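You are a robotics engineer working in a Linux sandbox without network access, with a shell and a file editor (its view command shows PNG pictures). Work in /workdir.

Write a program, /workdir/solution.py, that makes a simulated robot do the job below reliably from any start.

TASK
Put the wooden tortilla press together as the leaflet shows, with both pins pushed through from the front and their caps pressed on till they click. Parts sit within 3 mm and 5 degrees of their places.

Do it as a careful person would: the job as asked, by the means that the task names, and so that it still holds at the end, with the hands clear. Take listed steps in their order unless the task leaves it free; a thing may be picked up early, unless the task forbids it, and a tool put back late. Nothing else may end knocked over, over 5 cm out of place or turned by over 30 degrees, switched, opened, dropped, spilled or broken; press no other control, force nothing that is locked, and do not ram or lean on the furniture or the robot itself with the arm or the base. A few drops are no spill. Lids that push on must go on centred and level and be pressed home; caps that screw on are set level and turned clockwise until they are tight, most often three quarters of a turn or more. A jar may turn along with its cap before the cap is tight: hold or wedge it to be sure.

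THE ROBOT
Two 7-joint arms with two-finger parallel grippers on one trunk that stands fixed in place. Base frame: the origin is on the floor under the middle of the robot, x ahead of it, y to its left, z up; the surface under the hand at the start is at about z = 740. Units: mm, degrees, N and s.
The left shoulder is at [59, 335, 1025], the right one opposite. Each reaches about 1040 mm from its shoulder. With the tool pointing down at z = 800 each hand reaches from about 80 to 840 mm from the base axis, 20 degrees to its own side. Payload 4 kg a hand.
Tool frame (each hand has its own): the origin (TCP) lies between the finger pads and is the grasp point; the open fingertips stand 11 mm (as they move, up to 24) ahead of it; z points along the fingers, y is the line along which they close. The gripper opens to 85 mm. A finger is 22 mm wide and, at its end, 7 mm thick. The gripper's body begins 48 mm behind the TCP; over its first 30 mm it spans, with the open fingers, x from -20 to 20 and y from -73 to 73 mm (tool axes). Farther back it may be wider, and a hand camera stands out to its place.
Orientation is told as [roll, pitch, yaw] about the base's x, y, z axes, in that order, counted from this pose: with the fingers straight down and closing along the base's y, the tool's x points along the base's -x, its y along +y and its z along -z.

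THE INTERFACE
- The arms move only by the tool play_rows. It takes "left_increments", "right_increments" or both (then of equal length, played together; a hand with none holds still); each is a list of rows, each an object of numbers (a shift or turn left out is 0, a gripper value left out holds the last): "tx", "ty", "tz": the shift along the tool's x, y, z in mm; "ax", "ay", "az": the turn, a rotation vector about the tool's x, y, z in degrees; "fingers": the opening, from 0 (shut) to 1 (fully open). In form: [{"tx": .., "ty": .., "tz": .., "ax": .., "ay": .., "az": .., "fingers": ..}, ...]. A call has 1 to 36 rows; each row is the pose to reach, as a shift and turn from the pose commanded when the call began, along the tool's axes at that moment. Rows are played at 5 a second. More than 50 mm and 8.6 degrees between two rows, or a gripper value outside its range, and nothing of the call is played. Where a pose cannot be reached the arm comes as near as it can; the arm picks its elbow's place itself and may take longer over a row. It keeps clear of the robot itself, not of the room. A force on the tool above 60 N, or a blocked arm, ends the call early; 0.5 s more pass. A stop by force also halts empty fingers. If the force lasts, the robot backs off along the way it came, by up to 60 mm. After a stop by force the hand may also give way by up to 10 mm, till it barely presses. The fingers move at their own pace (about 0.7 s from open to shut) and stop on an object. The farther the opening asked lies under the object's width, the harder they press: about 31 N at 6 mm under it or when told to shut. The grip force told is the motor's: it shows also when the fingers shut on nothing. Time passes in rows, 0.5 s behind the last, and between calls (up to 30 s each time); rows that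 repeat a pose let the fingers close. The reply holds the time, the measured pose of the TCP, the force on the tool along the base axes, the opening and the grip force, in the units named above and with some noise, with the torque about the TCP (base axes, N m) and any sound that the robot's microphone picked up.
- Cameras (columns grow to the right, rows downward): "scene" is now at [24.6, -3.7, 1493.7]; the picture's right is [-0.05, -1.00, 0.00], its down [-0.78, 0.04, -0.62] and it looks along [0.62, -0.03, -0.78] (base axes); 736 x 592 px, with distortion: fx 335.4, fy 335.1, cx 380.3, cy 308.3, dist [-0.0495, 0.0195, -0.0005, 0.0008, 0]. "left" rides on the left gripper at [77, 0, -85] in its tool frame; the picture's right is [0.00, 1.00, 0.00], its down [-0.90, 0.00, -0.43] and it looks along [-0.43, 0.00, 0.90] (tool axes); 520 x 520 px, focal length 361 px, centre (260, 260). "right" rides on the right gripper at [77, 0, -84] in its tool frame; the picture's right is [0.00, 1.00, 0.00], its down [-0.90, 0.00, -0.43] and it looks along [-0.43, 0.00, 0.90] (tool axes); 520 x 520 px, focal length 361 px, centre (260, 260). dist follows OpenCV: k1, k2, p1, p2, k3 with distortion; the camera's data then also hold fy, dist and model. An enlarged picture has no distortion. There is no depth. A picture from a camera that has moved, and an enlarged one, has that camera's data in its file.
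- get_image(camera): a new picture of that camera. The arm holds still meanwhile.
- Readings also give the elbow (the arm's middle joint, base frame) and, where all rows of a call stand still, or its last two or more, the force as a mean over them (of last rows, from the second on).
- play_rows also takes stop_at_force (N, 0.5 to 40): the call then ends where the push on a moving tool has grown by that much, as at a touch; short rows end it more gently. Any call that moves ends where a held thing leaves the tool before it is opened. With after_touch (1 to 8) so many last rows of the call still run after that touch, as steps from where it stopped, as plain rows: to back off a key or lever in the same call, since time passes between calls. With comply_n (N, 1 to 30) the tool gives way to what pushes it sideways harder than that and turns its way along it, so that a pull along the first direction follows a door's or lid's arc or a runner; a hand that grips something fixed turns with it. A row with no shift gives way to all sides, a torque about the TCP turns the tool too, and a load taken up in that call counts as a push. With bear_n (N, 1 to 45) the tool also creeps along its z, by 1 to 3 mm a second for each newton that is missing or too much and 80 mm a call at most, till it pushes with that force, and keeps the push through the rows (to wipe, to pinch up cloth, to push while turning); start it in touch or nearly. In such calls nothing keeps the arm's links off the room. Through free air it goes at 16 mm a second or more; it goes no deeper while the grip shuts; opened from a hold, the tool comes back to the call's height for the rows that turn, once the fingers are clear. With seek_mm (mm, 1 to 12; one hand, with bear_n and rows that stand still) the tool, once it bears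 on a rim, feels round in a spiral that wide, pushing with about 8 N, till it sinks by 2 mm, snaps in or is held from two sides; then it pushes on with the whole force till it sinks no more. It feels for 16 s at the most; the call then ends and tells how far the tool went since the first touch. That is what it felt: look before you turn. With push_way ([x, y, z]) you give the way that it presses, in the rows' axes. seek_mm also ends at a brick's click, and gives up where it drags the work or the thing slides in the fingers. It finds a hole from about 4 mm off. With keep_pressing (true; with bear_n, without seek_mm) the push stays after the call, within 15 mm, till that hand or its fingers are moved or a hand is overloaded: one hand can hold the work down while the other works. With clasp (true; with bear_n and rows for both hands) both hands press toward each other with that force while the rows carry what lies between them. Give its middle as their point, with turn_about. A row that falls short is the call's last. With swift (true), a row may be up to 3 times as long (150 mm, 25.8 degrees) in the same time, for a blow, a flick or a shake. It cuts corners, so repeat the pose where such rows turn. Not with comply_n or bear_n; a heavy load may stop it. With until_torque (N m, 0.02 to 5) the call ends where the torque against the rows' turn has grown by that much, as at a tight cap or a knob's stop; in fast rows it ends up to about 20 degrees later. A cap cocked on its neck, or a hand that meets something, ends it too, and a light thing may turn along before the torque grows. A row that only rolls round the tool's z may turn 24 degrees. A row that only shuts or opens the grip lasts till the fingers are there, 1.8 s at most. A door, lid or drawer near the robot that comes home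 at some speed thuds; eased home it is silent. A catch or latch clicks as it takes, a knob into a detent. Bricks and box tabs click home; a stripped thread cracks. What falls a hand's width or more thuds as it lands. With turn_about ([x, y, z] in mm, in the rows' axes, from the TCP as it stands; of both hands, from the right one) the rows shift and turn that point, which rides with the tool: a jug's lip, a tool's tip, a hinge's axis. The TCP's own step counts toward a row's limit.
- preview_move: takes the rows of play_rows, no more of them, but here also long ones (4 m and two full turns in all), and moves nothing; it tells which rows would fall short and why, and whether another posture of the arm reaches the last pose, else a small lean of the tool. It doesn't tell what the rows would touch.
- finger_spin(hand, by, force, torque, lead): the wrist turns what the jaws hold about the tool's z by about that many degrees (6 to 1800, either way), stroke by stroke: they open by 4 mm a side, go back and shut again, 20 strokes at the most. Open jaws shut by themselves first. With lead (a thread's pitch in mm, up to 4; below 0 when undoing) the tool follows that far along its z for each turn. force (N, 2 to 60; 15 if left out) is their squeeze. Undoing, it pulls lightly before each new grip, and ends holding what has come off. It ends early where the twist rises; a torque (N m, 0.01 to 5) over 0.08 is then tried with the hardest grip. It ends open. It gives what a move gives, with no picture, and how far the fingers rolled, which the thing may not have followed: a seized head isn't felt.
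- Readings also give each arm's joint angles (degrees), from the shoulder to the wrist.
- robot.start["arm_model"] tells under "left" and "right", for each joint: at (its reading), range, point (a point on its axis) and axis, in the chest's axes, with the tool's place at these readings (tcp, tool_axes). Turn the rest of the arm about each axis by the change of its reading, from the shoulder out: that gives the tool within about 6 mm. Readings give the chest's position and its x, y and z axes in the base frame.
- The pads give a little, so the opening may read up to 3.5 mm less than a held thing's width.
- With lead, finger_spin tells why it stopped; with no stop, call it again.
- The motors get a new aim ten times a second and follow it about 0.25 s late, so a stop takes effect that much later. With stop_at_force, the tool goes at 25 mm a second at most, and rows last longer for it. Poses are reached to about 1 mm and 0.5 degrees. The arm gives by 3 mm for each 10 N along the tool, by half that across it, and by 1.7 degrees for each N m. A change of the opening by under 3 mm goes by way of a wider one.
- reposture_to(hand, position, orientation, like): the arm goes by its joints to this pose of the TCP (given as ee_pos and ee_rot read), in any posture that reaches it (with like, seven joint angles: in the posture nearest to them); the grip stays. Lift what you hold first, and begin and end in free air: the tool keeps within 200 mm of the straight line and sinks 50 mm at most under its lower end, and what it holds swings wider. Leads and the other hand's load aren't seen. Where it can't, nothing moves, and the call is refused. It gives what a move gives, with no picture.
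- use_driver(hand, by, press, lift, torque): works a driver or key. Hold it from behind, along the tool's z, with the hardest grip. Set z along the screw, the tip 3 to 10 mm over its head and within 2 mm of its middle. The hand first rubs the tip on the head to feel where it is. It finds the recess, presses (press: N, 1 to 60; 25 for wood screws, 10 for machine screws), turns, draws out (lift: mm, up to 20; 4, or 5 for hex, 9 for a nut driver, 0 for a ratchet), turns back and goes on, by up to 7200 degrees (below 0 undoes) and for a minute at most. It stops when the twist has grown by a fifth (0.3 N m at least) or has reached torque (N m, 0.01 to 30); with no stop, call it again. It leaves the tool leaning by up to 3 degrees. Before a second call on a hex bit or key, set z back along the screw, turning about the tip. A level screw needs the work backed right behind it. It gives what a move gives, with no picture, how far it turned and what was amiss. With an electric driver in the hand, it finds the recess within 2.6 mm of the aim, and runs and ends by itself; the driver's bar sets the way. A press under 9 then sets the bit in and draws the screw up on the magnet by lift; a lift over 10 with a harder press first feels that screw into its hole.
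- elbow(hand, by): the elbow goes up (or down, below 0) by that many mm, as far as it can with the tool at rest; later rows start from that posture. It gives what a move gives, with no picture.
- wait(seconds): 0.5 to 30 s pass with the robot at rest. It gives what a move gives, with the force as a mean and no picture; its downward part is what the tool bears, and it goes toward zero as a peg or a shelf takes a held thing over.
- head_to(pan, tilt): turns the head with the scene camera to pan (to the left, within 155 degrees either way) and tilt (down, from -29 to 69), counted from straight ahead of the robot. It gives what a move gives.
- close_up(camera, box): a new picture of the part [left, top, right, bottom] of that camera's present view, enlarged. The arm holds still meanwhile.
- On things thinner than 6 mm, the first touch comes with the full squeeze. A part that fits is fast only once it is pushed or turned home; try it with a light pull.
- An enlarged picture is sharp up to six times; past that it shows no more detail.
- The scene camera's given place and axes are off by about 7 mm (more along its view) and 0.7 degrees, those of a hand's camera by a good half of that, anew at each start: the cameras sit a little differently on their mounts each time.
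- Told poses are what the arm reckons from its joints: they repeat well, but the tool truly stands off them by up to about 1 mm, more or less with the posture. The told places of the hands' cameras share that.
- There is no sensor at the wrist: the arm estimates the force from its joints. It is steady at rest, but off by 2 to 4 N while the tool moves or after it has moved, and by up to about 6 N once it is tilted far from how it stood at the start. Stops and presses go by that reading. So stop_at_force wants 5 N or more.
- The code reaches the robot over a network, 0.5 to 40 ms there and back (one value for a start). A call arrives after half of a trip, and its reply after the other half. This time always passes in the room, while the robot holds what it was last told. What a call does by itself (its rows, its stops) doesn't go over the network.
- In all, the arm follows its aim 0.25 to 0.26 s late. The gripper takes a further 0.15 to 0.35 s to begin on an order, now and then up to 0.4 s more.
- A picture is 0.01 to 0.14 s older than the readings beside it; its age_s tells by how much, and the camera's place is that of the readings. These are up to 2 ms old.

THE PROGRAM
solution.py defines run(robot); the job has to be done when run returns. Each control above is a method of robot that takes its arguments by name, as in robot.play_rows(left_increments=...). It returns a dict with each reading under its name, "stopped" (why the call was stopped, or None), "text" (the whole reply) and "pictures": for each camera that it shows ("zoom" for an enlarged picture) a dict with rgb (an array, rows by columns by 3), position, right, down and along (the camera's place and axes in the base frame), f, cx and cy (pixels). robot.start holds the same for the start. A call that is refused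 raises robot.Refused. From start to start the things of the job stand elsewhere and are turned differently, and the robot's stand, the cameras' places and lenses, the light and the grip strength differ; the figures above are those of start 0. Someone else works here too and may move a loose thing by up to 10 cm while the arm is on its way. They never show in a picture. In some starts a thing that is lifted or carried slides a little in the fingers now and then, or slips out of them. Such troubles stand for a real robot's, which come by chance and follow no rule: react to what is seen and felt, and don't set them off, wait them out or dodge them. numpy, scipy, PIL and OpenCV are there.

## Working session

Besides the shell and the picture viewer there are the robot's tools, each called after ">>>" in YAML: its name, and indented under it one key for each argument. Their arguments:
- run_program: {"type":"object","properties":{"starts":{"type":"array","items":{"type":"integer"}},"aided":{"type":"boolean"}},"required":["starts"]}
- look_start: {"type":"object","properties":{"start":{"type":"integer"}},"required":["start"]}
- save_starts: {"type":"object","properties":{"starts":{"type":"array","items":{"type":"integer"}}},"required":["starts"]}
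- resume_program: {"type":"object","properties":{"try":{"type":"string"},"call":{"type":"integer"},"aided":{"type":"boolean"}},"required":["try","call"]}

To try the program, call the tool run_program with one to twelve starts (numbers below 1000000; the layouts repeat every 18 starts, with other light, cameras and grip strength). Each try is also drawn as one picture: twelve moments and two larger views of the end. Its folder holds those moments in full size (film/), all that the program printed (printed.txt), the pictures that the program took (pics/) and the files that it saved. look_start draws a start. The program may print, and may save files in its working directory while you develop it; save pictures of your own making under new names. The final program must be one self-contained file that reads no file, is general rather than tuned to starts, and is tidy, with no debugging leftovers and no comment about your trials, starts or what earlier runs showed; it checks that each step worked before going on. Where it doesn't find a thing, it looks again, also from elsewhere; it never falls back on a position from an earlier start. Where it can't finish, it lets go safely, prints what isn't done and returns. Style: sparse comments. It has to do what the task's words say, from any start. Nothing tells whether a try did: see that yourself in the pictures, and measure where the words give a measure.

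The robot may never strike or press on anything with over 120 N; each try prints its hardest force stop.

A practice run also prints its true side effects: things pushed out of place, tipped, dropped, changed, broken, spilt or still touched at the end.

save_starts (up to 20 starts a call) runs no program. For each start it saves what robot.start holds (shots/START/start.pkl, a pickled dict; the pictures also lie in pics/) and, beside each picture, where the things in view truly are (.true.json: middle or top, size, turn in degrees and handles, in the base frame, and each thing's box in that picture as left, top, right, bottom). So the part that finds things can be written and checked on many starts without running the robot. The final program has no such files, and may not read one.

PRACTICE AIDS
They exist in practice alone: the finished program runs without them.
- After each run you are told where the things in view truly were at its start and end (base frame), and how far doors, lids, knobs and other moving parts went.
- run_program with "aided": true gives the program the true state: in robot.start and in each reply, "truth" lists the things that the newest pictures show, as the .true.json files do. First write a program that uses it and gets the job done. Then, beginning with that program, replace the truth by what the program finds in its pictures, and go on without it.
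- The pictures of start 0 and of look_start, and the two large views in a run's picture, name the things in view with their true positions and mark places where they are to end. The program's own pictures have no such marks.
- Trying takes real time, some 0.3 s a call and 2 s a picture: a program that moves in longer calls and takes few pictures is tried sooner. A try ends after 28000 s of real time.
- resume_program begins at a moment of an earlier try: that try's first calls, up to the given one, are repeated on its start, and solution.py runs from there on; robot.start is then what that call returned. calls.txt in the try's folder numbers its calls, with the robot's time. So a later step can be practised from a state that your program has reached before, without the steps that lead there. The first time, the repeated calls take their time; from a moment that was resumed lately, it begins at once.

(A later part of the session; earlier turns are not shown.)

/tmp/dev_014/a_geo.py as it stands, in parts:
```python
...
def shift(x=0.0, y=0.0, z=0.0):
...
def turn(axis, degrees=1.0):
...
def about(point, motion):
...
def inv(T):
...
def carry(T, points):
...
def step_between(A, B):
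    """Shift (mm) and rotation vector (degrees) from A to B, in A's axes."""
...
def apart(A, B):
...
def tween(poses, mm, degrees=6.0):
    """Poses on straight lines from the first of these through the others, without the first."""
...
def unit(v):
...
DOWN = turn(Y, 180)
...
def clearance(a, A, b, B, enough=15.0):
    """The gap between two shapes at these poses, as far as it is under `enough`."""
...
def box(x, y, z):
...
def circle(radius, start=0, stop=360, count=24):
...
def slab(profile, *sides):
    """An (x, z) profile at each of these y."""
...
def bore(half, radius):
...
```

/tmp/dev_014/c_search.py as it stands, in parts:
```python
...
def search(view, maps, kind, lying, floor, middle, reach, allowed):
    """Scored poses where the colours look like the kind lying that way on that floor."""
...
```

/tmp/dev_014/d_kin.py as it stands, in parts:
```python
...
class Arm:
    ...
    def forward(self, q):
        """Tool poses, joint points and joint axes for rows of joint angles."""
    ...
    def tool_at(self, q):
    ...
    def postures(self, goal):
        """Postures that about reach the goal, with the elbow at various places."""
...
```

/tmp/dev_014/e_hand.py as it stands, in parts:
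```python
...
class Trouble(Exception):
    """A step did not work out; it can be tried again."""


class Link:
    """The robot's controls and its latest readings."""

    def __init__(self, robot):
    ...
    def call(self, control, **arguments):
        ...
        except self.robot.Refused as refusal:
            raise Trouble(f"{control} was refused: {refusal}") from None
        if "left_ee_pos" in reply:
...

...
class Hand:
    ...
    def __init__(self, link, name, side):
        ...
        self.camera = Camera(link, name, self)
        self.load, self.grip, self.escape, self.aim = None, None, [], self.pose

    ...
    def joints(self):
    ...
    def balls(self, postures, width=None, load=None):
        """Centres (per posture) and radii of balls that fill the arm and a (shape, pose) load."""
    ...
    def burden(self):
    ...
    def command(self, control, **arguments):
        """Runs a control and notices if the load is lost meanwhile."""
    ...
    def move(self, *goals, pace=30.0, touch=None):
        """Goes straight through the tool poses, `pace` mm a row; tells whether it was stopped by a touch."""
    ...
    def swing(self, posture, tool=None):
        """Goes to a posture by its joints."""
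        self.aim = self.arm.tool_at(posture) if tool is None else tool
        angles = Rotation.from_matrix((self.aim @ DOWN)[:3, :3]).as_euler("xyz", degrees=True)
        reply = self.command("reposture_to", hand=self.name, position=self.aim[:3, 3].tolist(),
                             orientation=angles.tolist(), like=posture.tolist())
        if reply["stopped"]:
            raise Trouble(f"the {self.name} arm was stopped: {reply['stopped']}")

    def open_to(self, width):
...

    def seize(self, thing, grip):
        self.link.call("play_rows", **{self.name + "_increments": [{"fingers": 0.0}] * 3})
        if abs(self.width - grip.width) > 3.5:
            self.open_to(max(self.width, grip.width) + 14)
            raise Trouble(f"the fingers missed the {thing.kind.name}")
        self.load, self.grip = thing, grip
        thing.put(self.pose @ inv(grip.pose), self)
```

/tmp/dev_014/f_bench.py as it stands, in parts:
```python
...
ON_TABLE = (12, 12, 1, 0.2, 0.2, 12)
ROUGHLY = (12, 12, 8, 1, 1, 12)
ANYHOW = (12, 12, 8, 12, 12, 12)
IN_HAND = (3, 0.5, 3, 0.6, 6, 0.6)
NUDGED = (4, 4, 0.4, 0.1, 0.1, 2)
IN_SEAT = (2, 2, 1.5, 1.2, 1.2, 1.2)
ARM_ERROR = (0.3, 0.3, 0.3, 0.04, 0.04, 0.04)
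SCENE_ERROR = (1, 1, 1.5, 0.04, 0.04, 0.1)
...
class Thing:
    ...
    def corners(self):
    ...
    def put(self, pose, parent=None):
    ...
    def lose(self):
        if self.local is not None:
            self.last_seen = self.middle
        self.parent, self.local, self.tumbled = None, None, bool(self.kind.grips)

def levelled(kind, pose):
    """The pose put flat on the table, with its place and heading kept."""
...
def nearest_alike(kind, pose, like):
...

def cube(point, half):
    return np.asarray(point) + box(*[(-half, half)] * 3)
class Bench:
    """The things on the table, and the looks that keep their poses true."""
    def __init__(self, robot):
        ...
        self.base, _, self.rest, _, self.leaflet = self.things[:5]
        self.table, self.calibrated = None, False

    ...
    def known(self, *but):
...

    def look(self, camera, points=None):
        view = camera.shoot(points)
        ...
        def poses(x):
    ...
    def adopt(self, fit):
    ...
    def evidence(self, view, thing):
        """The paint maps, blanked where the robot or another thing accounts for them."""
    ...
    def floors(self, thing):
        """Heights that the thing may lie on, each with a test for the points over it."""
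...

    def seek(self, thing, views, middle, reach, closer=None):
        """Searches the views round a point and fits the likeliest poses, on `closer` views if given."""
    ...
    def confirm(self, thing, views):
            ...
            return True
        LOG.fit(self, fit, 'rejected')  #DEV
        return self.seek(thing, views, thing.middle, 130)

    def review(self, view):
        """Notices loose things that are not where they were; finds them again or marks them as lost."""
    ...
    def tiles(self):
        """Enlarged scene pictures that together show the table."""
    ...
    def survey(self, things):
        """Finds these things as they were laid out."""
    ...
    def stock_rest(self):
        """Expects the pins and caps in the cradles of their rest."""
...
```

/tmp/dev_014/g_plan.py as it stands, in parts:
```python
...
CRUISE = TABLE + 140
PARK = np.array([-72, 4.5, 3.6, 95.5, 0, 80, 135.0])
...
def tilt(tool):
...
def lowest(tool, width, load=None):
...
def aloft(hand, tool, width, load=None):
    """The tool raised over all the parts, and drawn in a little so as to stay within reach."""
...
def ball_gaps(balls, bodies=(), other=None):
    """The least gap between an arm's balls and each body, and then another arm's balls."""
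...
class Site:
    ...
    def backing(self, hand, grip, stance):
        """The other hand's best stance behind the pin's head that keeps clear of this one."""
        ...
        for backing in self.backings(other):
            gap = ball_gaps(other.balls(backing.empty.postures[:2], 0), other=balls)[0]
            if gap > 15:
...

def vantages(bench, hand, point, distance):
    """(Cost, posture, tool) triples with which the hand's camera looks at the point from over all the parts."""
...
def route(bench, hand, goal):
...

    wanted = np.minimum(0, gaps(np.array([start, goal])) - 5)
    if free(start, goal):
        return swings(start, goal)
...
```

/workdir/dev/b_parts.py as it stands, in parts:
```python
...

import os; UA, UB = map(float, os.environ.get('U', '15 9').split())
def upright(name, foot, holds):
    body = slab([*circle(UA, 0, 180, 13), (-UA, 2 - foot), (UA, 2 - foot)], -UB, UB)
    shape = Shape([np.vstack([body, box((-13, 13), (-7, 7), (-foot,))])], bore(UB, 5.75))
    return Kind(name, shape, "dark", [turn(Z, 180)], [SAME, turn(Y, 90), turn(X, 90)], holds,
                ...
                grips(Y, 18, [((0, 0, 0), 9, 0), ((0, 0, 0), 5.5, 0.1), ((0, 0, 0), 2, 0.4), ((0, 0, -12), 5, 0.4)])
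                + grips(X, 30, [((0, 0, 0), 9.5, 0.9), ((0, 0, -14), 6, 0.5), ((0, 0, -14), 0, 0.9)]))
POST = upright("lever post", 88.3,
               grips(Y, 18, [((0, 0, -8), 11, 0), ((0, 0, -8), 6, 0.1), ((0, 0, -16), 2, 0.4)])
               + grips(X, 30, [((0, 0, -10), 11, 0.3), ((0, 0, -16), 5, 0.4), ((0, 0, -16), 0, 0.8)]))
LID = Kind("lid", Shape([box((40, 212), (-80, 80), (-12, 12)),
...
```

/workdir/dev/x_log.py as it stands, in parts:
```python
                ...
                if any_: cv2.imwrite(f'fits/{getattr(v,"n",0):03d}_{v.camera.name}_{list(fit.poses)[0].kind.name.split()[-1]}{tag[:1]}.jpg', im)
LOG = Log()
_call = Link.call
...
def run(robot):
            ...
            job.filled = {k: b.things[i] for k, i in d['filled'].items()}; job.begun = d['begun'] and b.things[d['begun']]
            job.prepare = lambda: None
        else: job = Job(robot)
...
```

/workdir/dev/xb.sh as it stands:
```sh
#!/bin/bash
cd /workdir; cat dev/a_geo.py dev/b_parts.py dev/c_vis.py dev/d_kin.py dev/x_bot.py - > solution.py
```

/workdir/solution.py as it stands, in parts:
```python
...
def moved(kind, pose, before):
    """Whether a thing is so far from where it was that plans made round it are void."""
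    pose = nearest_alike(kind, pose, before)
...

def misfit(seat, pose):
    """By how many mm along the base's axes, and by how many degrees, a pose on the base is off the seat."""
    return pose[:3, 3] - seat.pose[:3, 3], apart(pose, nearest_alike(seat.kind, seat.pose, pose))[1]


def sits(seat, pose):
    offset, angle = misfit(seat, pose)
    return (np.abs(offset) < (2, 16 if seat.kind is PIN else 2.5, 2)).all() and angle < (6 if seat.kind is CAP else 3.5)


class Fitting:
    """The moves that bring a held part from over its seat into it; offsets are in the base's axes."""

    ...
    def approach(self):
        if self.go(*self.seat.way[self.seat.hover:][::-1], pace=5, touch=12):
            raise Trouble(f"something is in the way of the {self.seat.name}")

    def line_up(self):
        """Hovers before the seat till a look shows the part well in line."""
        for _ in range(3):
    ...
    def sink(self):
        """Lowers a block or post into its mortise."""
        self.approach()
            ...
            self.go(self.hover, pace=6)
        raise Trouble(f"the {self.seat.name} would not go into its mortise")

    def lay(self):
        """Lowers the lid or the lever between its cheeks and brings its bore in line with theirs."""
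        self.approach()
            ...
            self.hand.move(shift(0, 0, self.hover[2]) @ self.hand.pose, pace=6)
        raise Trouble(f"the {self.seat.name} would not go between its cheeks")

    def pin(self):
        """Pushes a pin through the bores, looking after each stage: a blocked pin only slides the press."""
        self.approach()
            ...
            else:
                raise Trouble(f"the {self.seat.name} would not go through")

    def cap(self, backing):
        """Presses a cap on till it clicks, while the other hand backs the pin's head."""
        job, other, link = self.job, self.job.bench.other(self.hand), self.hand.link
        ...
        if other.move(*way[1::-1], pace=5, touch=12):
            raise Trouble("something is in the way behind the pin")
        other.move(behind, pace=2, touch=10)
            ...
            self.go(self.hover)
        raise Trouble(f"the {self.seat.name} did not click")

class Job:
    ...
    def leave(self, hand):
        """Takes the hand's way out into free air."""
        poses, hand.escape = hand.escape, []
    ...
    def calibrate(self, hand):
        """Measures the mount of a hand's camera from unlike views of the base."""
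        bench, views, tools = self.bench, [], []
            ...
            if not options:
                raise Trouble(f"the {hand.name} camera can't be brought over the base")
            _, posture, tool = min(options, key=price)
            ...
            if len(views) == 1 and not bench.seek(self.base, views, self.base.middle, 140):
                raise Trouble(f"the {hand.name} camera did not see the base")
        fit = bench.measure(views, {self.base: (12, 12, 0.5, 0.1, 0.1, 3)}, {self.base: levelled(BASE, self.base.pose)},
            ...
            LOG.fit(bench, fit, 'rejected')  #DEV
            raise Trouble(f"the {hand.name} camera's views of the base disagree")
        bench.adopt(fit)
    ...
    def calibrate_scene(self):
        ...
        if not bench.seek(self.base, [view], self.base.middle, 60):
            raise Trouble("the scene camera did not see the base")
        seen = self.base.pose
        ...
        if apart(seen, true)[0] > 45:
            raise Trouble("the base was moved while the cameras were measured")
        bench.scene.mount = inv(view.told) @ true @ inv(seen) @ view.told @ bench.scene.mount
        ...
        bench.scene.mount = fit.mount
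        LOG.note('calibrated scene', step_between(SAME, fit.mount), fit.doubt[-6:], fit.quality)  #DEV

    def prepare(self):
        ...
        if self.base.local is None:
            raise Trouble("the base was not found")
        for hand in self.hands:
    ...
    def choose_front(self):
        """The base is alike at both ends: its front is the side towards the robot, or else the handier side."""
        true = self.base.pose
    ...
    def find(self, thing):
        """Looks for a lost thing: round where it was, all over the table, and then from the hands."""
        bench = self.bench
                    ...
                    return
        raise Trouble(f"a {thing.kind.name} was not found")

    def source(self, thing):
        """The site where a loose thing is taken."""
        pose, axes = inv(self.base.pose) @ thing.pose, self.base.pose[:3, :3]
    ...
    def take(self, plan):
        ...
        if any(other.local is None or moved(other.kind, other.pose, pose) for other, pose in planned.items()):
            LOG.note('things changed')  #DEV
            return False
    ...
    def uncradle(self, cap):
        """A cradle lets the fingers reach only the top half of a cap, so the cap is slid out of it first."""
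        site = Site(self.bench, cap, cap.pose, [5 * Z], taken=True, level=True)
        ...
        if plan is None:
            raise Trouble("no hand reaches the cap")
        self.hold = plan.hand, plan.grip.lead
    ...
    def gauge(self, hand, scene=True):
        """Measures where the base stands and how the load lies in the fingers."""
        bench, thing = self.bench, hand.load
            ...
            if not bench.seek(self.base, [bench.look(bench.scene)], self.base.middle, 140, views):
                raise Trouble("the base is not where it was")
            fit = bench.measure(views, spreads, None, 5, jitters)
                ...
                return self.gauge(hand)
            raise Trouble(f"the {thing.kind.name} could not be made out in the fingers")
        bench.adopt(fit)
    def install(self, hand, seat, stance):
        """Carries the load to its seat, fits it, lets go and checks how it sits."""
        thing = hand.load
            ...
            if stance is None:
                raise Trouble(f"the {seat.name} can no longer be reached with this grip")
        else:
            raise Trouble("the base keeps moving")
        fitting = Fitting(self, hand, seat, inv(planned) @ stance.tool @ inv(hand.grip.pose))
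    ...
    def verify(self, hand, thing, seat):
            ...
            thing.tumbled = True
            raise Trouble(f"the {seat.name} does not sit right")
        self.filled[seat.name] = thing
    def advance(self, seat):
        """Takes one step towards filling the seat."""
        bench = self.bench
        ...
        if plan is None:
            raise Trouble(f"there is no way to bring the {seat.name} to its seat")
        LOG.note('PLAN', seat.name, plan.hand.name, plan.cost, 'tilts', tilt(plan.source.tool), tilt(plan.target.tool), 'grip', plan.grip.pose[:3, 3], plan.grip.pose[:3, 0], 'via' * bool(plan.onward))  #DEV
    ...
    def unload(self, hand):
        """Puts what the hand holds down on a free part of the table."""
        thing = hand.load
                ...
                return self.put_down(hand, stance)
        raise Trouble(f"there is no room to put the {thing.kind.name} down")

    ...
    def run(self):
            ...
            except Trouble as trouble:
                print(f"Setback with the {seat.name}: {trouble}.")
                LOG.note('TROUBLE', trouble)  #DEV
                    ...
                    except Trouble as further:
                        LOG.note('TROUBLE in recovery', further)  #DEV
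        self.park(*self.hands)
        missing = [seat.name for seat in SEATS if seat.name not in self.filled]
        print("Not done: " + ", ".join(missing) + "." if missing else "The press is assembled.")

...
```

```bash
cd /workdir/dev; python3 - <<'EOF'
def sub(f,*pairs):
    s=open(f).read()
    for a,b in zip(pairs[::2],pairs[1::2]):
        assert s.count(a)==1,(f,s.count(a),a)
        s=s.replace(a,b)
    open(f,'w').write(s)
sub('b_parts.py',
"import os; UA, UB = map(float, os.environ.get('U', '15 9').split())\n","",
"""    body = slab([*circle(UA, 0, 180, 13), (-UA, 2 - foot), (UA, 2 - foot)], -UB, UB)
""","""    body = slab([*circle(14.8, 0, 180, 13), (-14.8, 2 - foot), (14.8, 2 - foot)], -8.8, 8.8)
""","bore(UB, 5.75)","bore(8.8, 5.75)",
"((0, 0, -14), 6, 0.5), ((0, 0, -14), 0, 0.9)]))","((0, 0, -14), 6, 0.5), ((0, 0, -14), -1.5, 0.9)]))",
"((0, 0, -16), 5, 0.4), ((0, 0, -16), 0, 0.8)]))","((0, 0, -16), 5, 0.4), ((0, 0, -16), -1.5, 0.8)]))",
)
sub('e_hand.py',
'''    """A step did not work out; it can be tried again."""
''','''    """A step did not work out; it can be tried again."""


class Refusal(Trouble):
    """The robot would not make a move."""
''',
'raise Trouble(f"{control} was refused','raise Refusal(f"{control} was refused',
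"self.load, self.grip, self.escape, self.aim = None, None, [], self.pose",
"self.load, self.grip, self.hold = None, None, None\n        self.escape, self.aim = [], self.pose",
'''        """Goes to a posture by its joints."""
        self.aim = self.arm.tool_at(posture) if tool is None else tool
        angles = Rotation.from_matrix((self.aim @ DOWN)[:3, :3]).as_euler("xyz", degrees=True)
        reply = self.command("reposture_to", hand=self.name, position=self.aim[:3, 3].tolist(),
                             orientation=angles.tolist(), like=posture.tolist())
        if reply["stopped"]:
''','''        """Goes to a posture by its joints; a swing that is refused is halved, and a short one is done in rows."""
        goal = self.arm.tool_at(posture) if tool is None else tool
        angles = Rotation.from_matrix((goal @ DOWN)[:3, :3]).as_euler("xyz", degrees=True)
        try:
            reply = self.command("reposture_to", hand=self.name, position=goal[:3, 3].tolist(),
                                 orientation=angles.tolist(), like=posture.tolist())
        except Refusal:
            LOG.note('   refused swing', self.name, self.joints, posture)  #DEV
            path = np.linspace(self.joints, posture, 9)
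            if np.abs(posture - self.joints).max() > 50:
                self.swing(path[4])
                self.swing(posture, goal)
            else:
                self.move(*self.arm.forward(path[1:-1])[0], goal)
            return
        self.aim = goal
        if reply["stopped"]:
''',
'''    def seize(self, thing, grip):
        self.link.call("play_rows", **{self.name + "_increments": [{"fingers": 0.0}] * 3})
        if abs(self.width - grip.width) > 3.5:
            self.open_to(max(self.width, grip.width) + 14)
            raise Trouble(f"the fingers missed the {thing.kind.name}")
        self.load, self.grip = thing, grip
        thing.put(self.pose @ inv(grip.pose), self)
''','''    def shut_on(self, thing, grip):
        self.link.call("play_rows", **{self.name + "_increments": [{"fingers": 0.0}] * 3})
        if abs(self.width - grip.width) > 3.5:
            self.open_to(max(self.width, grip.width) + 14)
            raise Trouble(f"the fingers missed the {thing.kind.name}")
        self.grip = grip

    def seize(self, thing, grip):
        """Grips a thing; `hold` is how it lies in the fingers as long as it has not slid."""
        self.shut_on(thing, grip)
        thing.parent, thing.local = self, inv(grip.pose)
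        self.load, self.hold = thing, thing.local
''')
sub('f_bench.py',
"IN_HAND = (3, 0.5, 3, 0.6, 6, 0.6)\n","ROLLED = (12, 12, 1, 0.6, 0.6, 12)\nHELD = (0.7, 0.4, 0.7, 0.5, 0.7, 0.5)\nSLID = (3, 0.5, 3, 0.6, 6, 0.6)\n",
"            self.last_seen = self.middle\n","            self.last_seen = self.pose\n",
'''def cube(point, half):''','''def misfit(seat, pose):
    """By how many mm along the base's axes, and by how many degrees, a pose on the base is off the seat."""
    return pose[:3, 3] - seat.pose[:3, 3], apart(pose, nearest_alike(seat.kind, seat.pose, pose))[1]


def sits(seat, pose):
    offset, angle = misfit(seat, pose)
    return (np.abs(offset) < (2.2, 16 if seat.kind is PIN else 2.5, 2.2)).all() and angle < 3.5


def cube(point, half):''',
'''    def look(self, camera, points=None):''','''    def seat_under(self, kind, pose):
        """The seat that a part at this pose is in, fully or partly."""
        for seat in SEATS:
            if seat.kind is kind:
                offset, angle = misfit(seat, inv(self.base.pose) @ pose)
                way = np.array(seat.way[0])
                if angle < 12 and np.linalg.norm(offset - way * np.clip(offset @ way / (way @ way), 0, 1)) < 6:
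                    return seat
        return None

    def look(self, camera, points=None):''')
s=open('f_bench.py').read()
i=s.index("    def seek(self, thing"); j=s.index("    def review(self")
s=s[:i]+'''    def guesses(self, thing, views, middle, reach):
        """Scored poses round a point at which the colours of the views suggest the thing."""
        kind, found, guesses = thing.kind, [], []
        for view in views:
            maps = self.evidence(view, thing)
            for lying in kind.lyings if thing.tumbled else kind.lyings[:1]:
                for floor, allowed in self.floors(thing):
                    found += search(view, maps, kind, lying, floor, np.asarray(middle, float), reach, allowed)
        for score, pose in sorted(found, key=lambda pair: -pair[0]):
            gaps = [apart(T @ shift(*kind.shape.middle), nearest_alike(kind, pose, T) @ shift(*kind.shape.middle))
                    for _, T in guesses]
            if score > 0.5 * max(pair[0] for pair in guesses[:1] or [(0,)]) and all(d > 15 or a > 20 for d, a in gaps):
                guesses.append((score, pose))
            if len(guesses) == (12 if thing.tumbled else 7):
                break
        if thing.tumbled:
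            seats = [self.base.pose @ seat.pose for seat in SEATS if seat.kind is kind]
            for pose in [thing.last_seen if thing.local is None else thing.pose, *seats]:
                agreement = max(self.agreement(view, thing, pose)[0] for view in views)
                guesses += [(0.5 * agreement, pose)] * int(agreement > 0.2)
        return guesses

    def seek(self, thing, views, middle, reach, closer=None):
        """Searches the views round a point and fits the likeliest poses, on `closer` views if given."""
        kind, best, guesses = thing.kind, None, self.guesses(thing, views, middle, reach)
        spreads = [self.freedom(thing)] + [ANYHOW] * thing.tumbled
        for (score, pose), spread in itertools.product(guesses, spreads):
            fit = self.measure(closer or views, {thing: spread}, {thing: pose}, max(5, kind.shape.radius / 12))
            fit.merit = fit.quality + 0.5 * score - 0.1 * (spread is ANYHOW)
            LOG.verbose and LOG.note('   try', round(score, 2), round(fit.quality, 2), fit.x[:6], [np.round(self.agreement(v, thing, fit.poses[thing]), 2) for v in fit.views], self.plausible(thing, fit))  #DEV
            if (fit.quality > (0.3 if kind is LEAFLET else 0.5) and (best is None or fit.merit > best.merit)
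                    and self.plausible(thing, fit)):
                best = fit
        LOG.note('seek', kind.name, [round(float(g[0]), 2) for g in guesses], best and round(best.quality, 2))  #DEV
        if best is None:
            return False
        if thing.local is not None:
            best.poses[thing] = nearest_alike(kind, best.poses[thing], thing.local)
        self.adopt(best)
        return True

    def freedom(self, thing):
        if not self.calibrated or thing.kind is LEAFLET:
            return ROUGHLY
        return ROLLED if thing.kind.round else ON_TABLE

    def plausible(self, thing, fit):
        """Whether the fitted pose shows the thing's colours and is not inside another thing."""
        pose = fit.poses[thing]
        looks = np.array([self.agreement(view, thing, pose) for view in fit.views])
        others = [other for other in self.known(thing) if other.parent is not thing]
        if self.calibrated and self.seat_under(thing.kind, pose):
            others = [other for other in others if other.kind is thing.kind]
        return (looks[:, 0] @ looks[:, 1] > 0.35 * looks[:, 1].sum()
                and all(clearance(thing.kind.shape, pose, other.kind.shape, other.pose) > -6 for other in others))

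    def confirm(self, thing, views):
        """Refines a loose thing's pose, searching its surroundings if it has tumbled or been moved."""
        if not thing.tumbled:
            guess = thing.local if thing.kind.round else levelled(thing.kind, thing.local)
            fit = self.measure(views, {thing: self.freedom(thing)}, {thing: guess}, 8)
            if fit.quality > 0.72 and self.plausible(thing, fit):
                self.adopt(fit)
                return True
            LOG.fit(self, fit, 'rejected')  #DEV
            thing.tumbled = True
        return self.seek(thing, views, thing.middle, 130)

'''+s[j:]
open('f_bench.py','w').write(s)
sub('g_plan.py',
"gap = ball_gaps(other.balls(backing.empty.postures[:2], 0), other=balls)[0]","gap = ball_gaps(other.balls(backing.empty.postures, 0), other=balls)[0]",
'''    wanted = np.minimum(0, gaps(np.array([start, goal])) - 5)
''','''    if gaps(goal[None])[-2] < -35:
        raise Trouble(f"the {other.name} arm is in the way")
    wanted = np.minimum(0, gaps(np.array([start, goal])) - 5)
''',
'''def vantages(''','''def handier_shift(bench):
    """A shift over free table that brings the base well nearer to where both hands work with ease, if there is one."""
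    base, middle = bench.base.pose, np.array([520, 0])
    loose = [(thing.kind.shape, thing.pose) for thing in bench.known(bench.base) if thing.parent is None]
    room = [clearance(BASE.shape, base, *body, 25) - 1 for body in loose]

    def gain(offset):
        return np.linalg.norm(base[:2, 3] - middle) - np.linalg.norm(base[:2, 3] + offset[:2] - middle)

    offsets = box(range(-105, 106, 15), range(-105, 106, 15), (0,))
    for offset in sorted(offsets, key=lambda offset: 0.3 * np.linalg.norm(offset) - gain(offset)):
        if gain(offset) > 25 and all(clearance(BASE.shape, T, *body, 25) > gap
                                     for T in tween([base, shift(*offset) @ base], 15) for body, gap in zip(loose, room)):
            return offset
    return None


def vantages(''')
EOF
cat > h_job.py <<'EOF'


# ---------------------------------------------------------------- the job

PRESS_ERRORS = ARM_ERROR, SCENE_ERROR


def moved(kind, pose, before):
    """Whether a thing is so far from where it was that plans made round it are void."""
    pose = nearest_alike(kind, pose, before)
    return np.linalg.norm(carry(pose, kind.shape.corners) - carry(before, kind.shape.corners), axis=1).max() > 9


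class Fitting:
    """The moves that bring a held part from over its seat into it; offsets are in the base's axes."""

    def __init__(self, job, hand, seat, goal):
        self.job, self.hand, self.seat, self.goal = job, hand, seat, goal
        self.hover = np.array(seat.way[seat.hover], float)

    def aim(self, offset):
        return self.job.base.pose @ shift(*offset) @ self.goal @ inv(self.hand.load.local)

    def offset(self):
        return misfit(self.seat, inv(self.job.base.pose) @ self.hand.load.pose)[0]

    def go(self, *offsets, pace=2.5, touch=None):
        hand = self.hand
        inside = np.linalg.norm(offsets[-1]) < np.linalg.norm(self.hover) - 5
        hand.escape = [self.aim(offset) for offset in self.seat.way[0 if inside else self.seat.hover:]]
        hand.escape.append(aloft(hand, hand.escape[-1], hand.width, hand.burden()))
        stopped = hand.move(*map(self.aim, offsets), pace=pace, touch=touch)
        LOG.note('   go', np.array(offsets[-1], float), 'at', self.offset(), 'F', hand.force @ self.job.base.pose[:3, :3], stopped)  #DEV
        return stopped

    def approach(self):
        if self.go(*self.seat.way[self.seat.hover:][::-1], pace=5, touch=12):
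            raise Trouble(f"something is in the way of the {self.seat.name}")

    def line_up(self):
        """Hovers before the seat till a look shows the part well in line."""
        for _ in range(3):
            self.job.gauge(self.hand)
            error = np.linalg.norm(self.offset() - self.hover)
            self.go(self.hover)
            if error < 3:
                break

    def sink(self):
        """Lowers a block or post into its mortise."""
        self.approach()
        for dx, dy in ((0, 0), (0, 0), (2, 0), (-2, 0), (0, 2), (0, -2)):
            self.line_up()
            self.go((dx, dy, 25), (dx, dy, -2), touch=11)
            if 1.5 < self.offset()[2] < 18:
                self.go((0, 0, -2), pace=2, touch=14)
            if self.offset()[2] < 9:
                return
            self.go(self.hover, pace=6)
        raise Trouble(f"the {self.seat.name} would not go into its mortise")

    def lay(self):
        """Lowers the lid or the lever between its cheeks and brings its bore in line with theirs."""
        self.approach()
        for dy in (0, 0, 1, -1):
            self.line_up()
            x, _, top = self.hover
            sweep = [(x, dy + side, top - drop) for side, drop in ((0, 0), (0, 8.5), (1.4, 9), (-1.4, 9.5), (0, 10))]
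            self.go(*sweep, (x, 0, 2.5), touch=12)
            self.job.gauge(self.hand)
            if abs(self.offset()[2] - 2.5) < 3:
                self.go((0, 0, 2), (0, 0, -1), pace=2, touch=9)
                return
            self.hand.move(shift(0, 0, self.hover[2]) @ self.hand.pose, pace=6)
        raise Trouble(f"the {self.seat.name} would not go between its cheeks")

    def pin(self):
        """Pushes a pin through the bores, looking after each stage: a blocked pin only slides the press."""
        self.approach()
        self.line_up()
        for stage in (-84, -64, -22, 0.7):
            for dx, dz in ((0, 0), (0, 2), (0, -2), (2, 0), (-2, 0), (0, 4), (0, -4)):
                start = self.offset()[1]
                self.go((dx, start, dz), (dx, stage, dz), touch=14)
                self.job.gauge(self.hand)
                if self.offset()[1] > stage - 2.5:
                    break
                self.go(self.offset() - 9 * Y)
            else:
                raise Trouble(f"the {self.seat.name} would not go through")

    def cap(self, backing):
        """Presses a cap on till it clicks, while the other hand backs the pin's head."""
        job, other, link = self.job, self.job.bench.other(self.hand), self.hand.link
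        behind, *way = (job.base.pose @ T for T in backing)
        other.escape = way
        if other.move(*way[1::-1], pace=5, touch=12):
            raise Trouble("something is in the way behind the pin")
        other.move(behind, pace=2, touch=10)
        self.approach()
        for dx, dz in ((0, 0), (0, 0), (0, 2), (0, -2), (2, 0), (-2, 0)):
            self.line_up()
            clicks, pushed = link.clicks, 0
            self.go((dx, 16, dz), (dx, 0, dz), touch=16)
            while link.clicks == clicks and pushed < 14:
                pushed += 3.5
                self.hand.move(shift(*(-3.5 * job.base.pose[:3, 1])) @ self.hand.pose, pace=1.5)
                LOG.note('   push', pushed, 'at', self.offset(), 'F', self.hand.force @ job.base.pose[:3, :3])  #DEV
            self.hand.move(shift(*(pushed * job.base.pose[:3, 1])) @ self.hand.pose, pace=3)
            if link.clicks > clicks:
                return
            self.go(self.hover)
        raise Trouble(f"the {self.seat.name} did not click")


class Job:
    def __init__(self, robot):
        self.bench = Bench(robot)
        self.base, self.hands = self.bench.base, self.bench.hands
        self.filled, self.setbacks = {}, Counter()
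        self.ready, self.begun, self.tried = False, None, None

    # ------------------------------------------------------------ getting about

    def travel(self, hand, posture, tool=None):
        if np.abs(posture - hand.joints).max() > 2:
            *stops, _ = route(self.bench, hand, posture)
            for stop in stops:
                hand.swing(stop)
            hand.swing(posture, tool)

    def enter(self, hand, leg):
        self.travel(hand, leg.postures[-1], leg.poses[-1])

    def park(self, *hands):
        for hand in hands:
            if np.linalg.norm(hand.pose[:3, 3] - hand.arm.tool_at(PARK)[:3, 3]) > 40:
                self.travel(hand, np.r_[PARK[:6], np.clip(hand.joints[6], -140, 140)])

    def leave(self, hand):
        """Takes the hand's way out into free air."""
        poses, hand.escape = hand.escape, []
        if poses:
            hand.move(*poses, pace=22)

    def let_go(self, hand, parent=None):
        width = hand.grip.width + 8
        if hand.load:
            hand.load.put(hand.load.pose, parent)
        hand.open_to(width)
        back = hand.pose @ shift(0, 0, -70)
        hand.escape = [back, aloft(hand, back, width)]
        hand.move(hand.pose @ shift(0, 0, -22), pace=7)
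        self.leave(hand)

    def peer(self, point, distance):
        """Brings the handier camera over a point; gives its hand, or None if neither gets there."""
        options = [(*vantage, hand) for hand in self.hands for vantage in vantages(self.bench, hand, point, distance)]
        if not options:
            return None
        _, posture, tool, hand = min(options, key=lambda option: option[0])
        self.park(self.bench.other(hand))
        self.travel(hand, posture, tool)
        return hand

    # ------------------------------------------------------------ getting ready

    def calibrate(self, hand):
        """Measures the mount of a hand's camera from unlike views of the base."""
        bench, views, tools = self.bench, [], []
        self.park(bench.other(hand))
        for distance in (320, 200, 320, 200):
            def price(vantage):
                cost, posture, tool = vantage
                novelty = min((apart(tool, T)[1] for T in tools), default=0)
                return cost + np.abs(posture - hand.joints).max() / 120 - min(novelty, 90) / 35

            options = vantages(bench, hand, self.base.pose[:3, 3], distance)
            if not options:
                raise Trouble(f"the {hand.name} camera can't be brought over the base")
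            _, posture, tool = min(options, key=price)
            self.travel(hand, posture, tool)
            views.append(bench.look(hand.camera))
            tools.append(tool)
            if len(views) == 1 and not bench.seek(self.base, views, self.base.middle, 140):
                raise Trouble(f"the {hand.name} camera did not see the base")
        fit = bench.measure(views, {self.base: (12, 12, 0.5, 0.1, 0.1, 3)}, {self.base: levelled(BASE, self.base.pose)},
                            14, [ARM_ERROR] * 4, hand.camera)
        LOG.note('calibrated', hand.name, fit.x[-6:], fit.doubt[-6:], fit.x[6:-6].reshape(-1, 6).std(0))  #DEV
        if (fit.hits < 0.5 * fit.count).any():
            LOG.fit(bench, fit, 'rejected')  #DEV
            raise Trouble(f"the {hand.name} camera's views of the base disagree")
        bench.adopt(fit)
        hand.camera.mount = fit.mount

    def calibrate_scene(self):
        bench, true = self.bench, self.base.pose
        view = bench.look(bench.scene, cube(true[:3, 3], 130))
        if not bench.seek(self.base, [view], self.base.middle, 60):
            raise Trouble("the scene camera did not see the base")
        seen = self.base.pose
        self.base.put(true)
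        if apart(seen, true)[0] > 45:
            raise Trouble("the base was moved while the cameras were measured")
        bench.scene.mount = inv(view.told) @ true @ inv(seen) @ view.told @ bench.scene.mount
        fit = bench.measure([view], {self.base: np.zeros(6)}, reach=3, camera=bench.scene)
        bench.scene.mount = fit.mount
        LOG.note('calibrated scene', step_between(SAME, fit.mount), fit.doubt[-6:], fit.quality)  #DEV

    def prepare(self):
        bench = self.bench
        bench.calibrated = False
        self.park(*self.hands)
        bench.survey([self.base, bench.leaflet])
        if self.base.local is None:
            raise Trouble("the base was not found")
        for hand in self.hands:
            self.calibrate(hand)
        self.park(*self.hands)
        self.calibrate_scene()
        bench.calibrated = True
        bench.survey([thing for thing in bench.things if thing is not self.base and not thing.kind.round])
        bench.stock_rest()
        self.choose_front()
        self.ready = True

    def choose_front(self):
        """The base is alike at both ends: its front is the side towards the robot, or else the handier side."""
        true = self.base.pose
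        facing = true[:2, 1] @ unit(true[:2, 3])
        if abs(facing) < 0.3:
            facing = -true[1, 1]
        self.base.put(true @ turn(Z, 180 * (facing < 0)))

    # ------------------------------------------------------------ finding and taking parts

    def find(self, thing):
        """Looks for a lost thing: round where it was, all over the table, and then from the hands."""
        bench = self.bench
        self.park(*self.hands)
        spots = [self.base.pose[:3, 3] + (110, 0, 0), *box((400, 700), (-350, 0, 350), (TABLE,))]
        if thing.last_seen is not None:
            spots.insert(0, np.r_[carry(thing.last_seen, thing.kind.shape.middle)[:2], TABLE + 20])
            reach = 110 + thing.kind.shape.radius
            if bench.seek(thing, [bench.look(bench.scene, cube(spots[0], reach))], spots[0], reach):
                return
        if bench.seek(thing, bench.tiles(), (600, 30, TABLE), 650):
            return
        for spot in spots:
            hand = self.peer(spot, 330)
            if hand and bench.seek(thing, [bench.look(hand.camera)], spot, 260):
                return
        thing.lose()
        raise Trouble(f"a {thing.kind.name} was not found")

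    def examine(self, thing, hand):
        view = self.bench.look(hand.camera, cube(thing.middle, thing.kind.shape.radius + 16))
        if not self.bench.confirm(thing, [view]):
            thing.lose()

    def source(self, thing):
        """The site where a loose thing is taken."""
        pose, seat = inv(self.base.pose) @ thing.pose, self.bench.seat_under(thing.kind, thing.pose)
        if seat:
            way = (np.array(seat.way) - misfit(seat, pose)[0] * (np.abs(seat.way[0]) > 20)) @ self.base.pose[:3, :3].T
        else:
            way = [Z * (90 if clearance(thing.kind.shape, pose, BASE.shape, SAME) < 10 else 35)]
        return Site(self.bench, thing, thing.pose, way, taken=True)

    def come_over(self, plan):
        """Brings the hand over the thing and looks; gives the stance there, or None if the plan no longer holds."""
        bench, (_, thing, hand, grip, stance, *_) = self.bench, plan
        self.tried = hand, grip.lead
        self.park(bench.other(hand))
        hand.open_to(grip.width + 16)
        self.enter(hand, stance.empty)
        planned = {other: other.pose for other in bench.known()}
        bench.review(bench.look(bench.scene))
        if thing.parent is self.base:
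            self.sight(hand)
        elif thing.local is not None and apart(thing.pose, planned[thing])[0] < 60:
            self.examine(thing, hand)
        if any(other.local is None or moved(other.kind, other.pose, pose) for other, pose in planned.items()):
            LOG.note('things changed')  #DEV
            return None
        change = nearest_alike(thing.kind, thing.pose, planned[thing]) @ inv(planned[thing])
        empty, laden = (leg._replace(poses=[change @ T for T in leg.poses]) for leg in (stance.empty, stance.laden))
        return stance._replace(tool=change @ stance.tool, empty=empty, laden=laden)

    def reach_down(self, hand, stance):
        hand.escape = stance.empty.poses
        hand.move(hand.escape[0], pace=20)
        if hand.move(stance.tool, pace=5, touch=12):
            raise Trouble("the fingers met something on their way down")

    def cradled(self, thing):
        rest = self.bench.rest
        return thing.kind is CAP and rest.local is not None and any(
            np.linalg.norm(thing.pose[:3, 3] - (rest.pose @ cradle)[:3, 3]) < 12 for cradle in CRADLES[CAP])

    def uncradle(self, cap):
        """A cradle lets the fingers reach only the top half of a cap, so the cap is slid out of it first."""
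        site = Site(self.bench, cap, cap.pose, [5 * Z], taken=True, level=True)
        plan = best_plan(cap, itertools.product(self.hands, SHALLOW_GRIPS), site, site, self.setbacks)
        if plan is None:
            raise Trouble("no hand reaches the cap")
        hand, stance = plan.hand, self.come_over(plan)
        if stance:
            self.reach_down(hand, stance)
            hand.seize(cap, plan.grip)
            hand.escape, tool, ahead = stance.laden.poses, hand.pose, 25 * cap.pose[:3, 0] * (1, 1, 0)
            hand.move(shift(0, 0, 1.5) @ tool, shift(*ahead + 1.5 * Z) @ tool, shift(*ahead) @ tool, pace=4)
            self.let_go(hand)

    def put_down(self, hand, stance):
        self.enter(hand, stance.laden)
        hand.escape = stance.laden.poses
        hand.move(shift(0, 0, 25) @ stance.tool, pace=15)
        hand.move(shift(0, 0, -1) @ stance.tool, pace=3, touch=8)
        hand.load.tumbled = False
        self.let_go(hand)

    def draw_nearer(self):
        """Drags the press by a part that is pinned to it; tells whether that could be tried."""
        bench, start, offset = self.bench, self.base.pose, handier_shift(self.bench)
        part, pin = ("lever", "lever pin") if "lever" in self.filled else ("lid", "hinge pin")
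        if pin not in self.filled or offset is None:
            return False
        handle, sites = self.filled[part], []
        for pose in (shift(*offset) @ start, start):
            self.base.put(pose)
            sites.insert(0, Site(bench, handle, handle.pose, [Z], taken=True, level=True))
        plan = best_plan(handle, itertools.product(self.hands, handle.kind.grips), *sites, self.setbacks)
        LOG.note('DRAW', offset, plan and (plan.hand.name, plan.cost))  #DEV
        if plan and (stance := self.come_over(plan)):
            hand = plan.hand
            self.reach_down(hand, stance)
            hand.shut_on(handle, plan.grip)
            before = hand.pose
            try:
                hand.move(shift(*offset) @ before, pace=5, touch=30)
            finally:
                self.base.put(shift(*(hand.pose - before)[:2, 3]) @ self.base.pose)
                self.let_go(hand)
            self.sight(hand)
        return plan is not None

    # ------------------------------------------------------------ fitting parts

    def sight(self, hand):
        """Views of the press from a hand and from the head, by which the base's pose is brought up to date."""
        bench, base = self.bench, self.base
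        views = [bench.look(hand.camera), bench.look(bench.scene, carry(base.pose, box((-150, 150), (-90, 90), (-30, 70))))]
        fit = bench.measure(views, {base: NUDGED}, jitters=PRESS_ERRORS)
        if fit.share[0] > 0.5:
            base.put(fit.poses[base])
            LOG.sight(bench, fit)  #DEV
        elif not bench.seek(base, [bench.look(bench.scene)], base.middle, 140, views):
            LOG.fit(bench, fit, 'rejected')  #DEV
            raise Trouble("the base is not where it was")
        return views

    def gauge(self, hand):
        """Measures where the base stands and how the load lies in the fingers."""
        thing, views = hand.load, self.sight(hand)

        def measure(spread, guess):
            return self.bench.measure(views, {self.base: NUDGED, thing: spread}, {thing: guess}, 5, PRESS_ERRORS)

        def clearness(fit):
            return fit.hits[0, 1] / max(fit.count[0, 1], 12)

        fit = firm = measure(HELD, hand.hold)
        strained = np.abs(firm.x[6:12] / HELD).max() > 2.6
        if strained or clearness(firm) < 0.7:
            rival = measure(SLID, firm.poses[thing])
            fit = rival if strained or rival.share[1] > firm.share[1] + 0.1 else firm
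            LOG.note('   slid?', firm.x[6:12], clearness(firm), firm.share[1], rival.x[6:12], clearness(rival), rival.share[1], fit is rival)  #DEV
        if clearness(fit) < 0.55:
            down = unit(hand.pose[2, :3] * (-1, 0, -1))
            rival = max((measure(SLID, shift(*(slide * down)) @ about((0, 0, 12), turn(Y, swing)) @ hand.hold)
                         for slide in (0, 6, 12, 18) for swing in (0, 7, -7, 16, -16, 28, -28)), key=lambda fit: fit.share[1])
            fit = rival if clearness(rival) > 0.72 and rival.share[1] > fit.share[1] + 0.15 else fit
            LOG.note('   slid far?', step_between(hand.hold, rival.poses[thing]), clearness(rival), rival.share[1], fit is rival)  #DEV
        if clearness(fit) < 0.45:
            LOG.fit(self.bench, fit, 'rejected')  #DEV
            raise Trouble(f"the {thing.kind.name} could not be made out in the fingers")
        self.bench.adopt(fit)
        if fit is not firm:
            hand.hold = thing.local

    def install(self, hand, seat, stance):
        """Carries the load to its seat, fits it, lets go and checks how it sits."""
        thing, other = hand.load, self.bench.other(hand)
        for _ in range(3):
            planned = self.base.pose
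            self.enter(hand, stance.laden)
            self.gauge(hand)
            if not moved(BASE, self.base.pose, planned):
                break
            stance = seat_site(self.bench, thing, seat).stance(hand, hand.grip)
            if stance is None:
                raise Trouble(f"the {seat.name} can no longer be reached with this grip")
        else:
            raise Trouble("the base keeps moving")
        fitting = Fitting(self, hand, seat, inv(planned) @ stance.tool @ inv(hand.grip.pose))
        if seat.kind is CAP:
            other.open_to(0)
            self.enter(other, stance.backing.empty)
            fitting.cap([inv(planned) @ T for T in (stance.backing.tool, *stance.backing.empty.poses)])
            self.filled[seat.name] = thing
        else:
            {LID: fitting.lay, LEVER: fitting.lay, PIN: fitting.pin}.get(seat.kind, fitting.sink)()
        thing.tumbled = True
        try:
            self.let_go(hand, self.base if seat.kind is CAP else None)
        finally:
            self.leave(other)
        if seat.kind is not CAP and not self.verify(hand, thing, seat):
            raise Trouble(f"the {seat.name} does not sit right")

    def verify(self, hand, thing, seat):
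        """Measures a part in its seat, and counts the seat as filled if it sits right."""
        guess = inv(self.base.pose) @ thing.pose
        thing.put(thing.pose, self.base)
        try:
            views = self.sight(hand)
            guesses = [guess, nearest_alike(seat.kind, seat.pose, guess)]
            guesses += [guess @ shift(-out) for out in (5, 10, 15) if seat.kind is PIN]
            fit = max((self.bench.measure(views, {self.base: NUDGED, thing: IN_SEAT}, {thing: guess}, 5, PRESS_ERRORS)
                       for guess in guesses), key=lambda fit: fit.share[1])
            self.bench.adopt(fit)
            LOG.note('VERIFY', seat.name, *misfit(seat, thing.local), fit.share[1], fit.count[:, 1].sum())  #DEV
            if sits(seat, thing.local) and (fit.share[1] > 0.45 or fit.count[:, 1].sum() < 15):
                self.filled[seat.name] = thing
        finally:
            if seat.name not in self.filled:
                thing.put(thing.pose)
        return seat.name in self.filled

    def advance(self, seat):
        """Takes one step towards filling the seat."""
        bench = self.bench
        parts = [thing for thing in bench.things if thing.kind is seat.kind and thing.parent is None]
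        for thing in parts:
            if thing.local is None:
                self.find(thing)
        parts = [thing for thing in parts if thing is self.begun] or parts
        if all(map(self.cradled, parts)):
            self.begun = min(parts, key=lambda cap: abs(cap.middle[1]))
            return self.uncradle(self.begun)
        plans = [plan_transfer(bench, thing, self.source(thing), seat_site(bench, thing, seat), self.setbacks)
                 for thing in parts if not self.cradled(thing)]
        plan = min(filter(None, plans), key=lambda plan: plan.cost, default=None)
        if (plan is None or (plan.onward or plan).target.cost > 7) and self.draw_nearer():
            return
        if plan is None:
            self.begun = None
            for thing in parts:
                if hand := self.peer(thing.middle, 260):
                    self.examine(thing, hand)
            raise Trouble(f"there is no way to bring the {seat.name} to its seat")
        LOG.note('PLAN', seat.name, plan.hand.name, plan.cost, 'tilts', tilt(plan.source.tool), tilt(plan.target.tool), 'grip', plan.grip.pose[:3, 3], plan.grip.pose[:3, 0], 'via' * bool(plan.onward))  #DEV
        self.carry_out(plan, seat)

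    def carry_out(self, plan, seat):
        thing, hand = plan.thing, plan.hand
        self.begun, stance = thing, self.come_over(plan)
        if stance is None:
            return
        if seat.kind is not CAP and self.bench.seat_under(seat.kind, thing.pose) is seat:
            if self.setbacks[seat.name] < 3 and self.verify(hand, thing, seat):
                return
        self.reach_down(hand, stance)
        hand.seize(thing, plan.grip)
        hand.escape = stance.laden.poses
        self.leave(hand)
        if plan.onward:
            self.put_down(hand, plan.target)
        else:
            self.install(hand, seat, plan.target)

    # ------------------------------------------------------------ setbacks

    def unload(self, hand):
        """Puts what the hand holds down on a free part of the table."""
        thing = hand.load
        grip = Grip(inv(thing.local), hand.grip.width)
        self.park(self.bench.other(hand))
        for pose in spare_poses(self.bench, thing):
            if stance := Site(self.bench, thing, pose).stance(hand, grip):
                self.put_down(hand, stance)
                thing.tumbled = True
                return
        raise Trouble(f"there is no room to put the {thing.kind.name} down")

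    def lower_load(self, hand):
        """Sets the load down on whatever is under it."""
        hand.load.tumbled = True
        hand.move(shift(0, 0, TABLE - 2 - hand.load.corners[:, 2].min()) @ hand.pose, pace=4, touch=8)
        self.let_go(hand)

    def clear(self, last_resort):
        """Gets the hands clear and empty."""
        for hand in sorted(self.hands, key=lambda hand: hand.load is None):
            self.leave(hand)
            if hand.load and last_resort:
                self.lower_load(hand)
            if lowest(hand.pose, hand.width, hand.burden()) < CRUISE - 15:
                hand.move(aloft(hand, hand.pose, hand.width, hand.burden()), pace=20)
        for hand in self.hands:
            if hand.load:
                self.unload(hand)
        self.park(*self.hands[::-1 if last_resort else 1])

    def recover(self):
        for attempt in range(5):
            try:
                self.clear(last_resort=attempt > 2)
                if self.ready:
                    self.bench.review(self.bench.look(self.bench.scene))
                return
            except Trouble as trouble:
                print(f"Setback while clearing: {trouble}.")
                LOG.note('TROUBLE in recovery', trouble)  #DEV

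    def run(self):
        steps = Counter()
        while seat := next((seat for seat in SEATS if seat.name not in self.filled), None):
            steps[seat.name] += 1
            if steps[seat.name] > 16 or self.setbacks[seat.name] > 8:
                break
            try:
                if not self.ready:
                    self.prepare()
                self.advance(seat)
            except Trouble as trouble:
                print(f"Setback with the {seat.name}: {trouble}.")
                LOG.note('TROUBLE', trouble)  #DEV
                self.setbacks.update([self.tried, seat.name])
                self.recover()
        self.recover()
        missing = [seat.name for seat in SEATS if seat.name not in self.filled]
        print("Not done: " + ", ".join(missing) + "." if missing else "The press is assembled.")


def run(robot):
    Job(robot).run()
EOF
python3 - <<'EOF'
s=open('/workdir/dev/x_log.py').read()
s=s.replace("LOG = Log()","""    def sight(s, bench, fit):
        seated = [t for t in bench.known(bench.base) if t.parent is bench.base]
        s.note('   sight', fit.x[[0, 1, 5]].round(1), 'shares', ' '.join(f'{t.kind.name.split()[-1]}:{a:.2f}/{n:.0f}' for t, a, n in zip([bench.base] + seated, fit.share, fit.count.sum(0))))
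LOG = Log()""")
s=s.replace("job.prepare = lambda: None","job.ready = True")
open('/workdir/dev/x_log.py','w').write(s)
EOF
python3 build.py
```

```text
2110 lines
```

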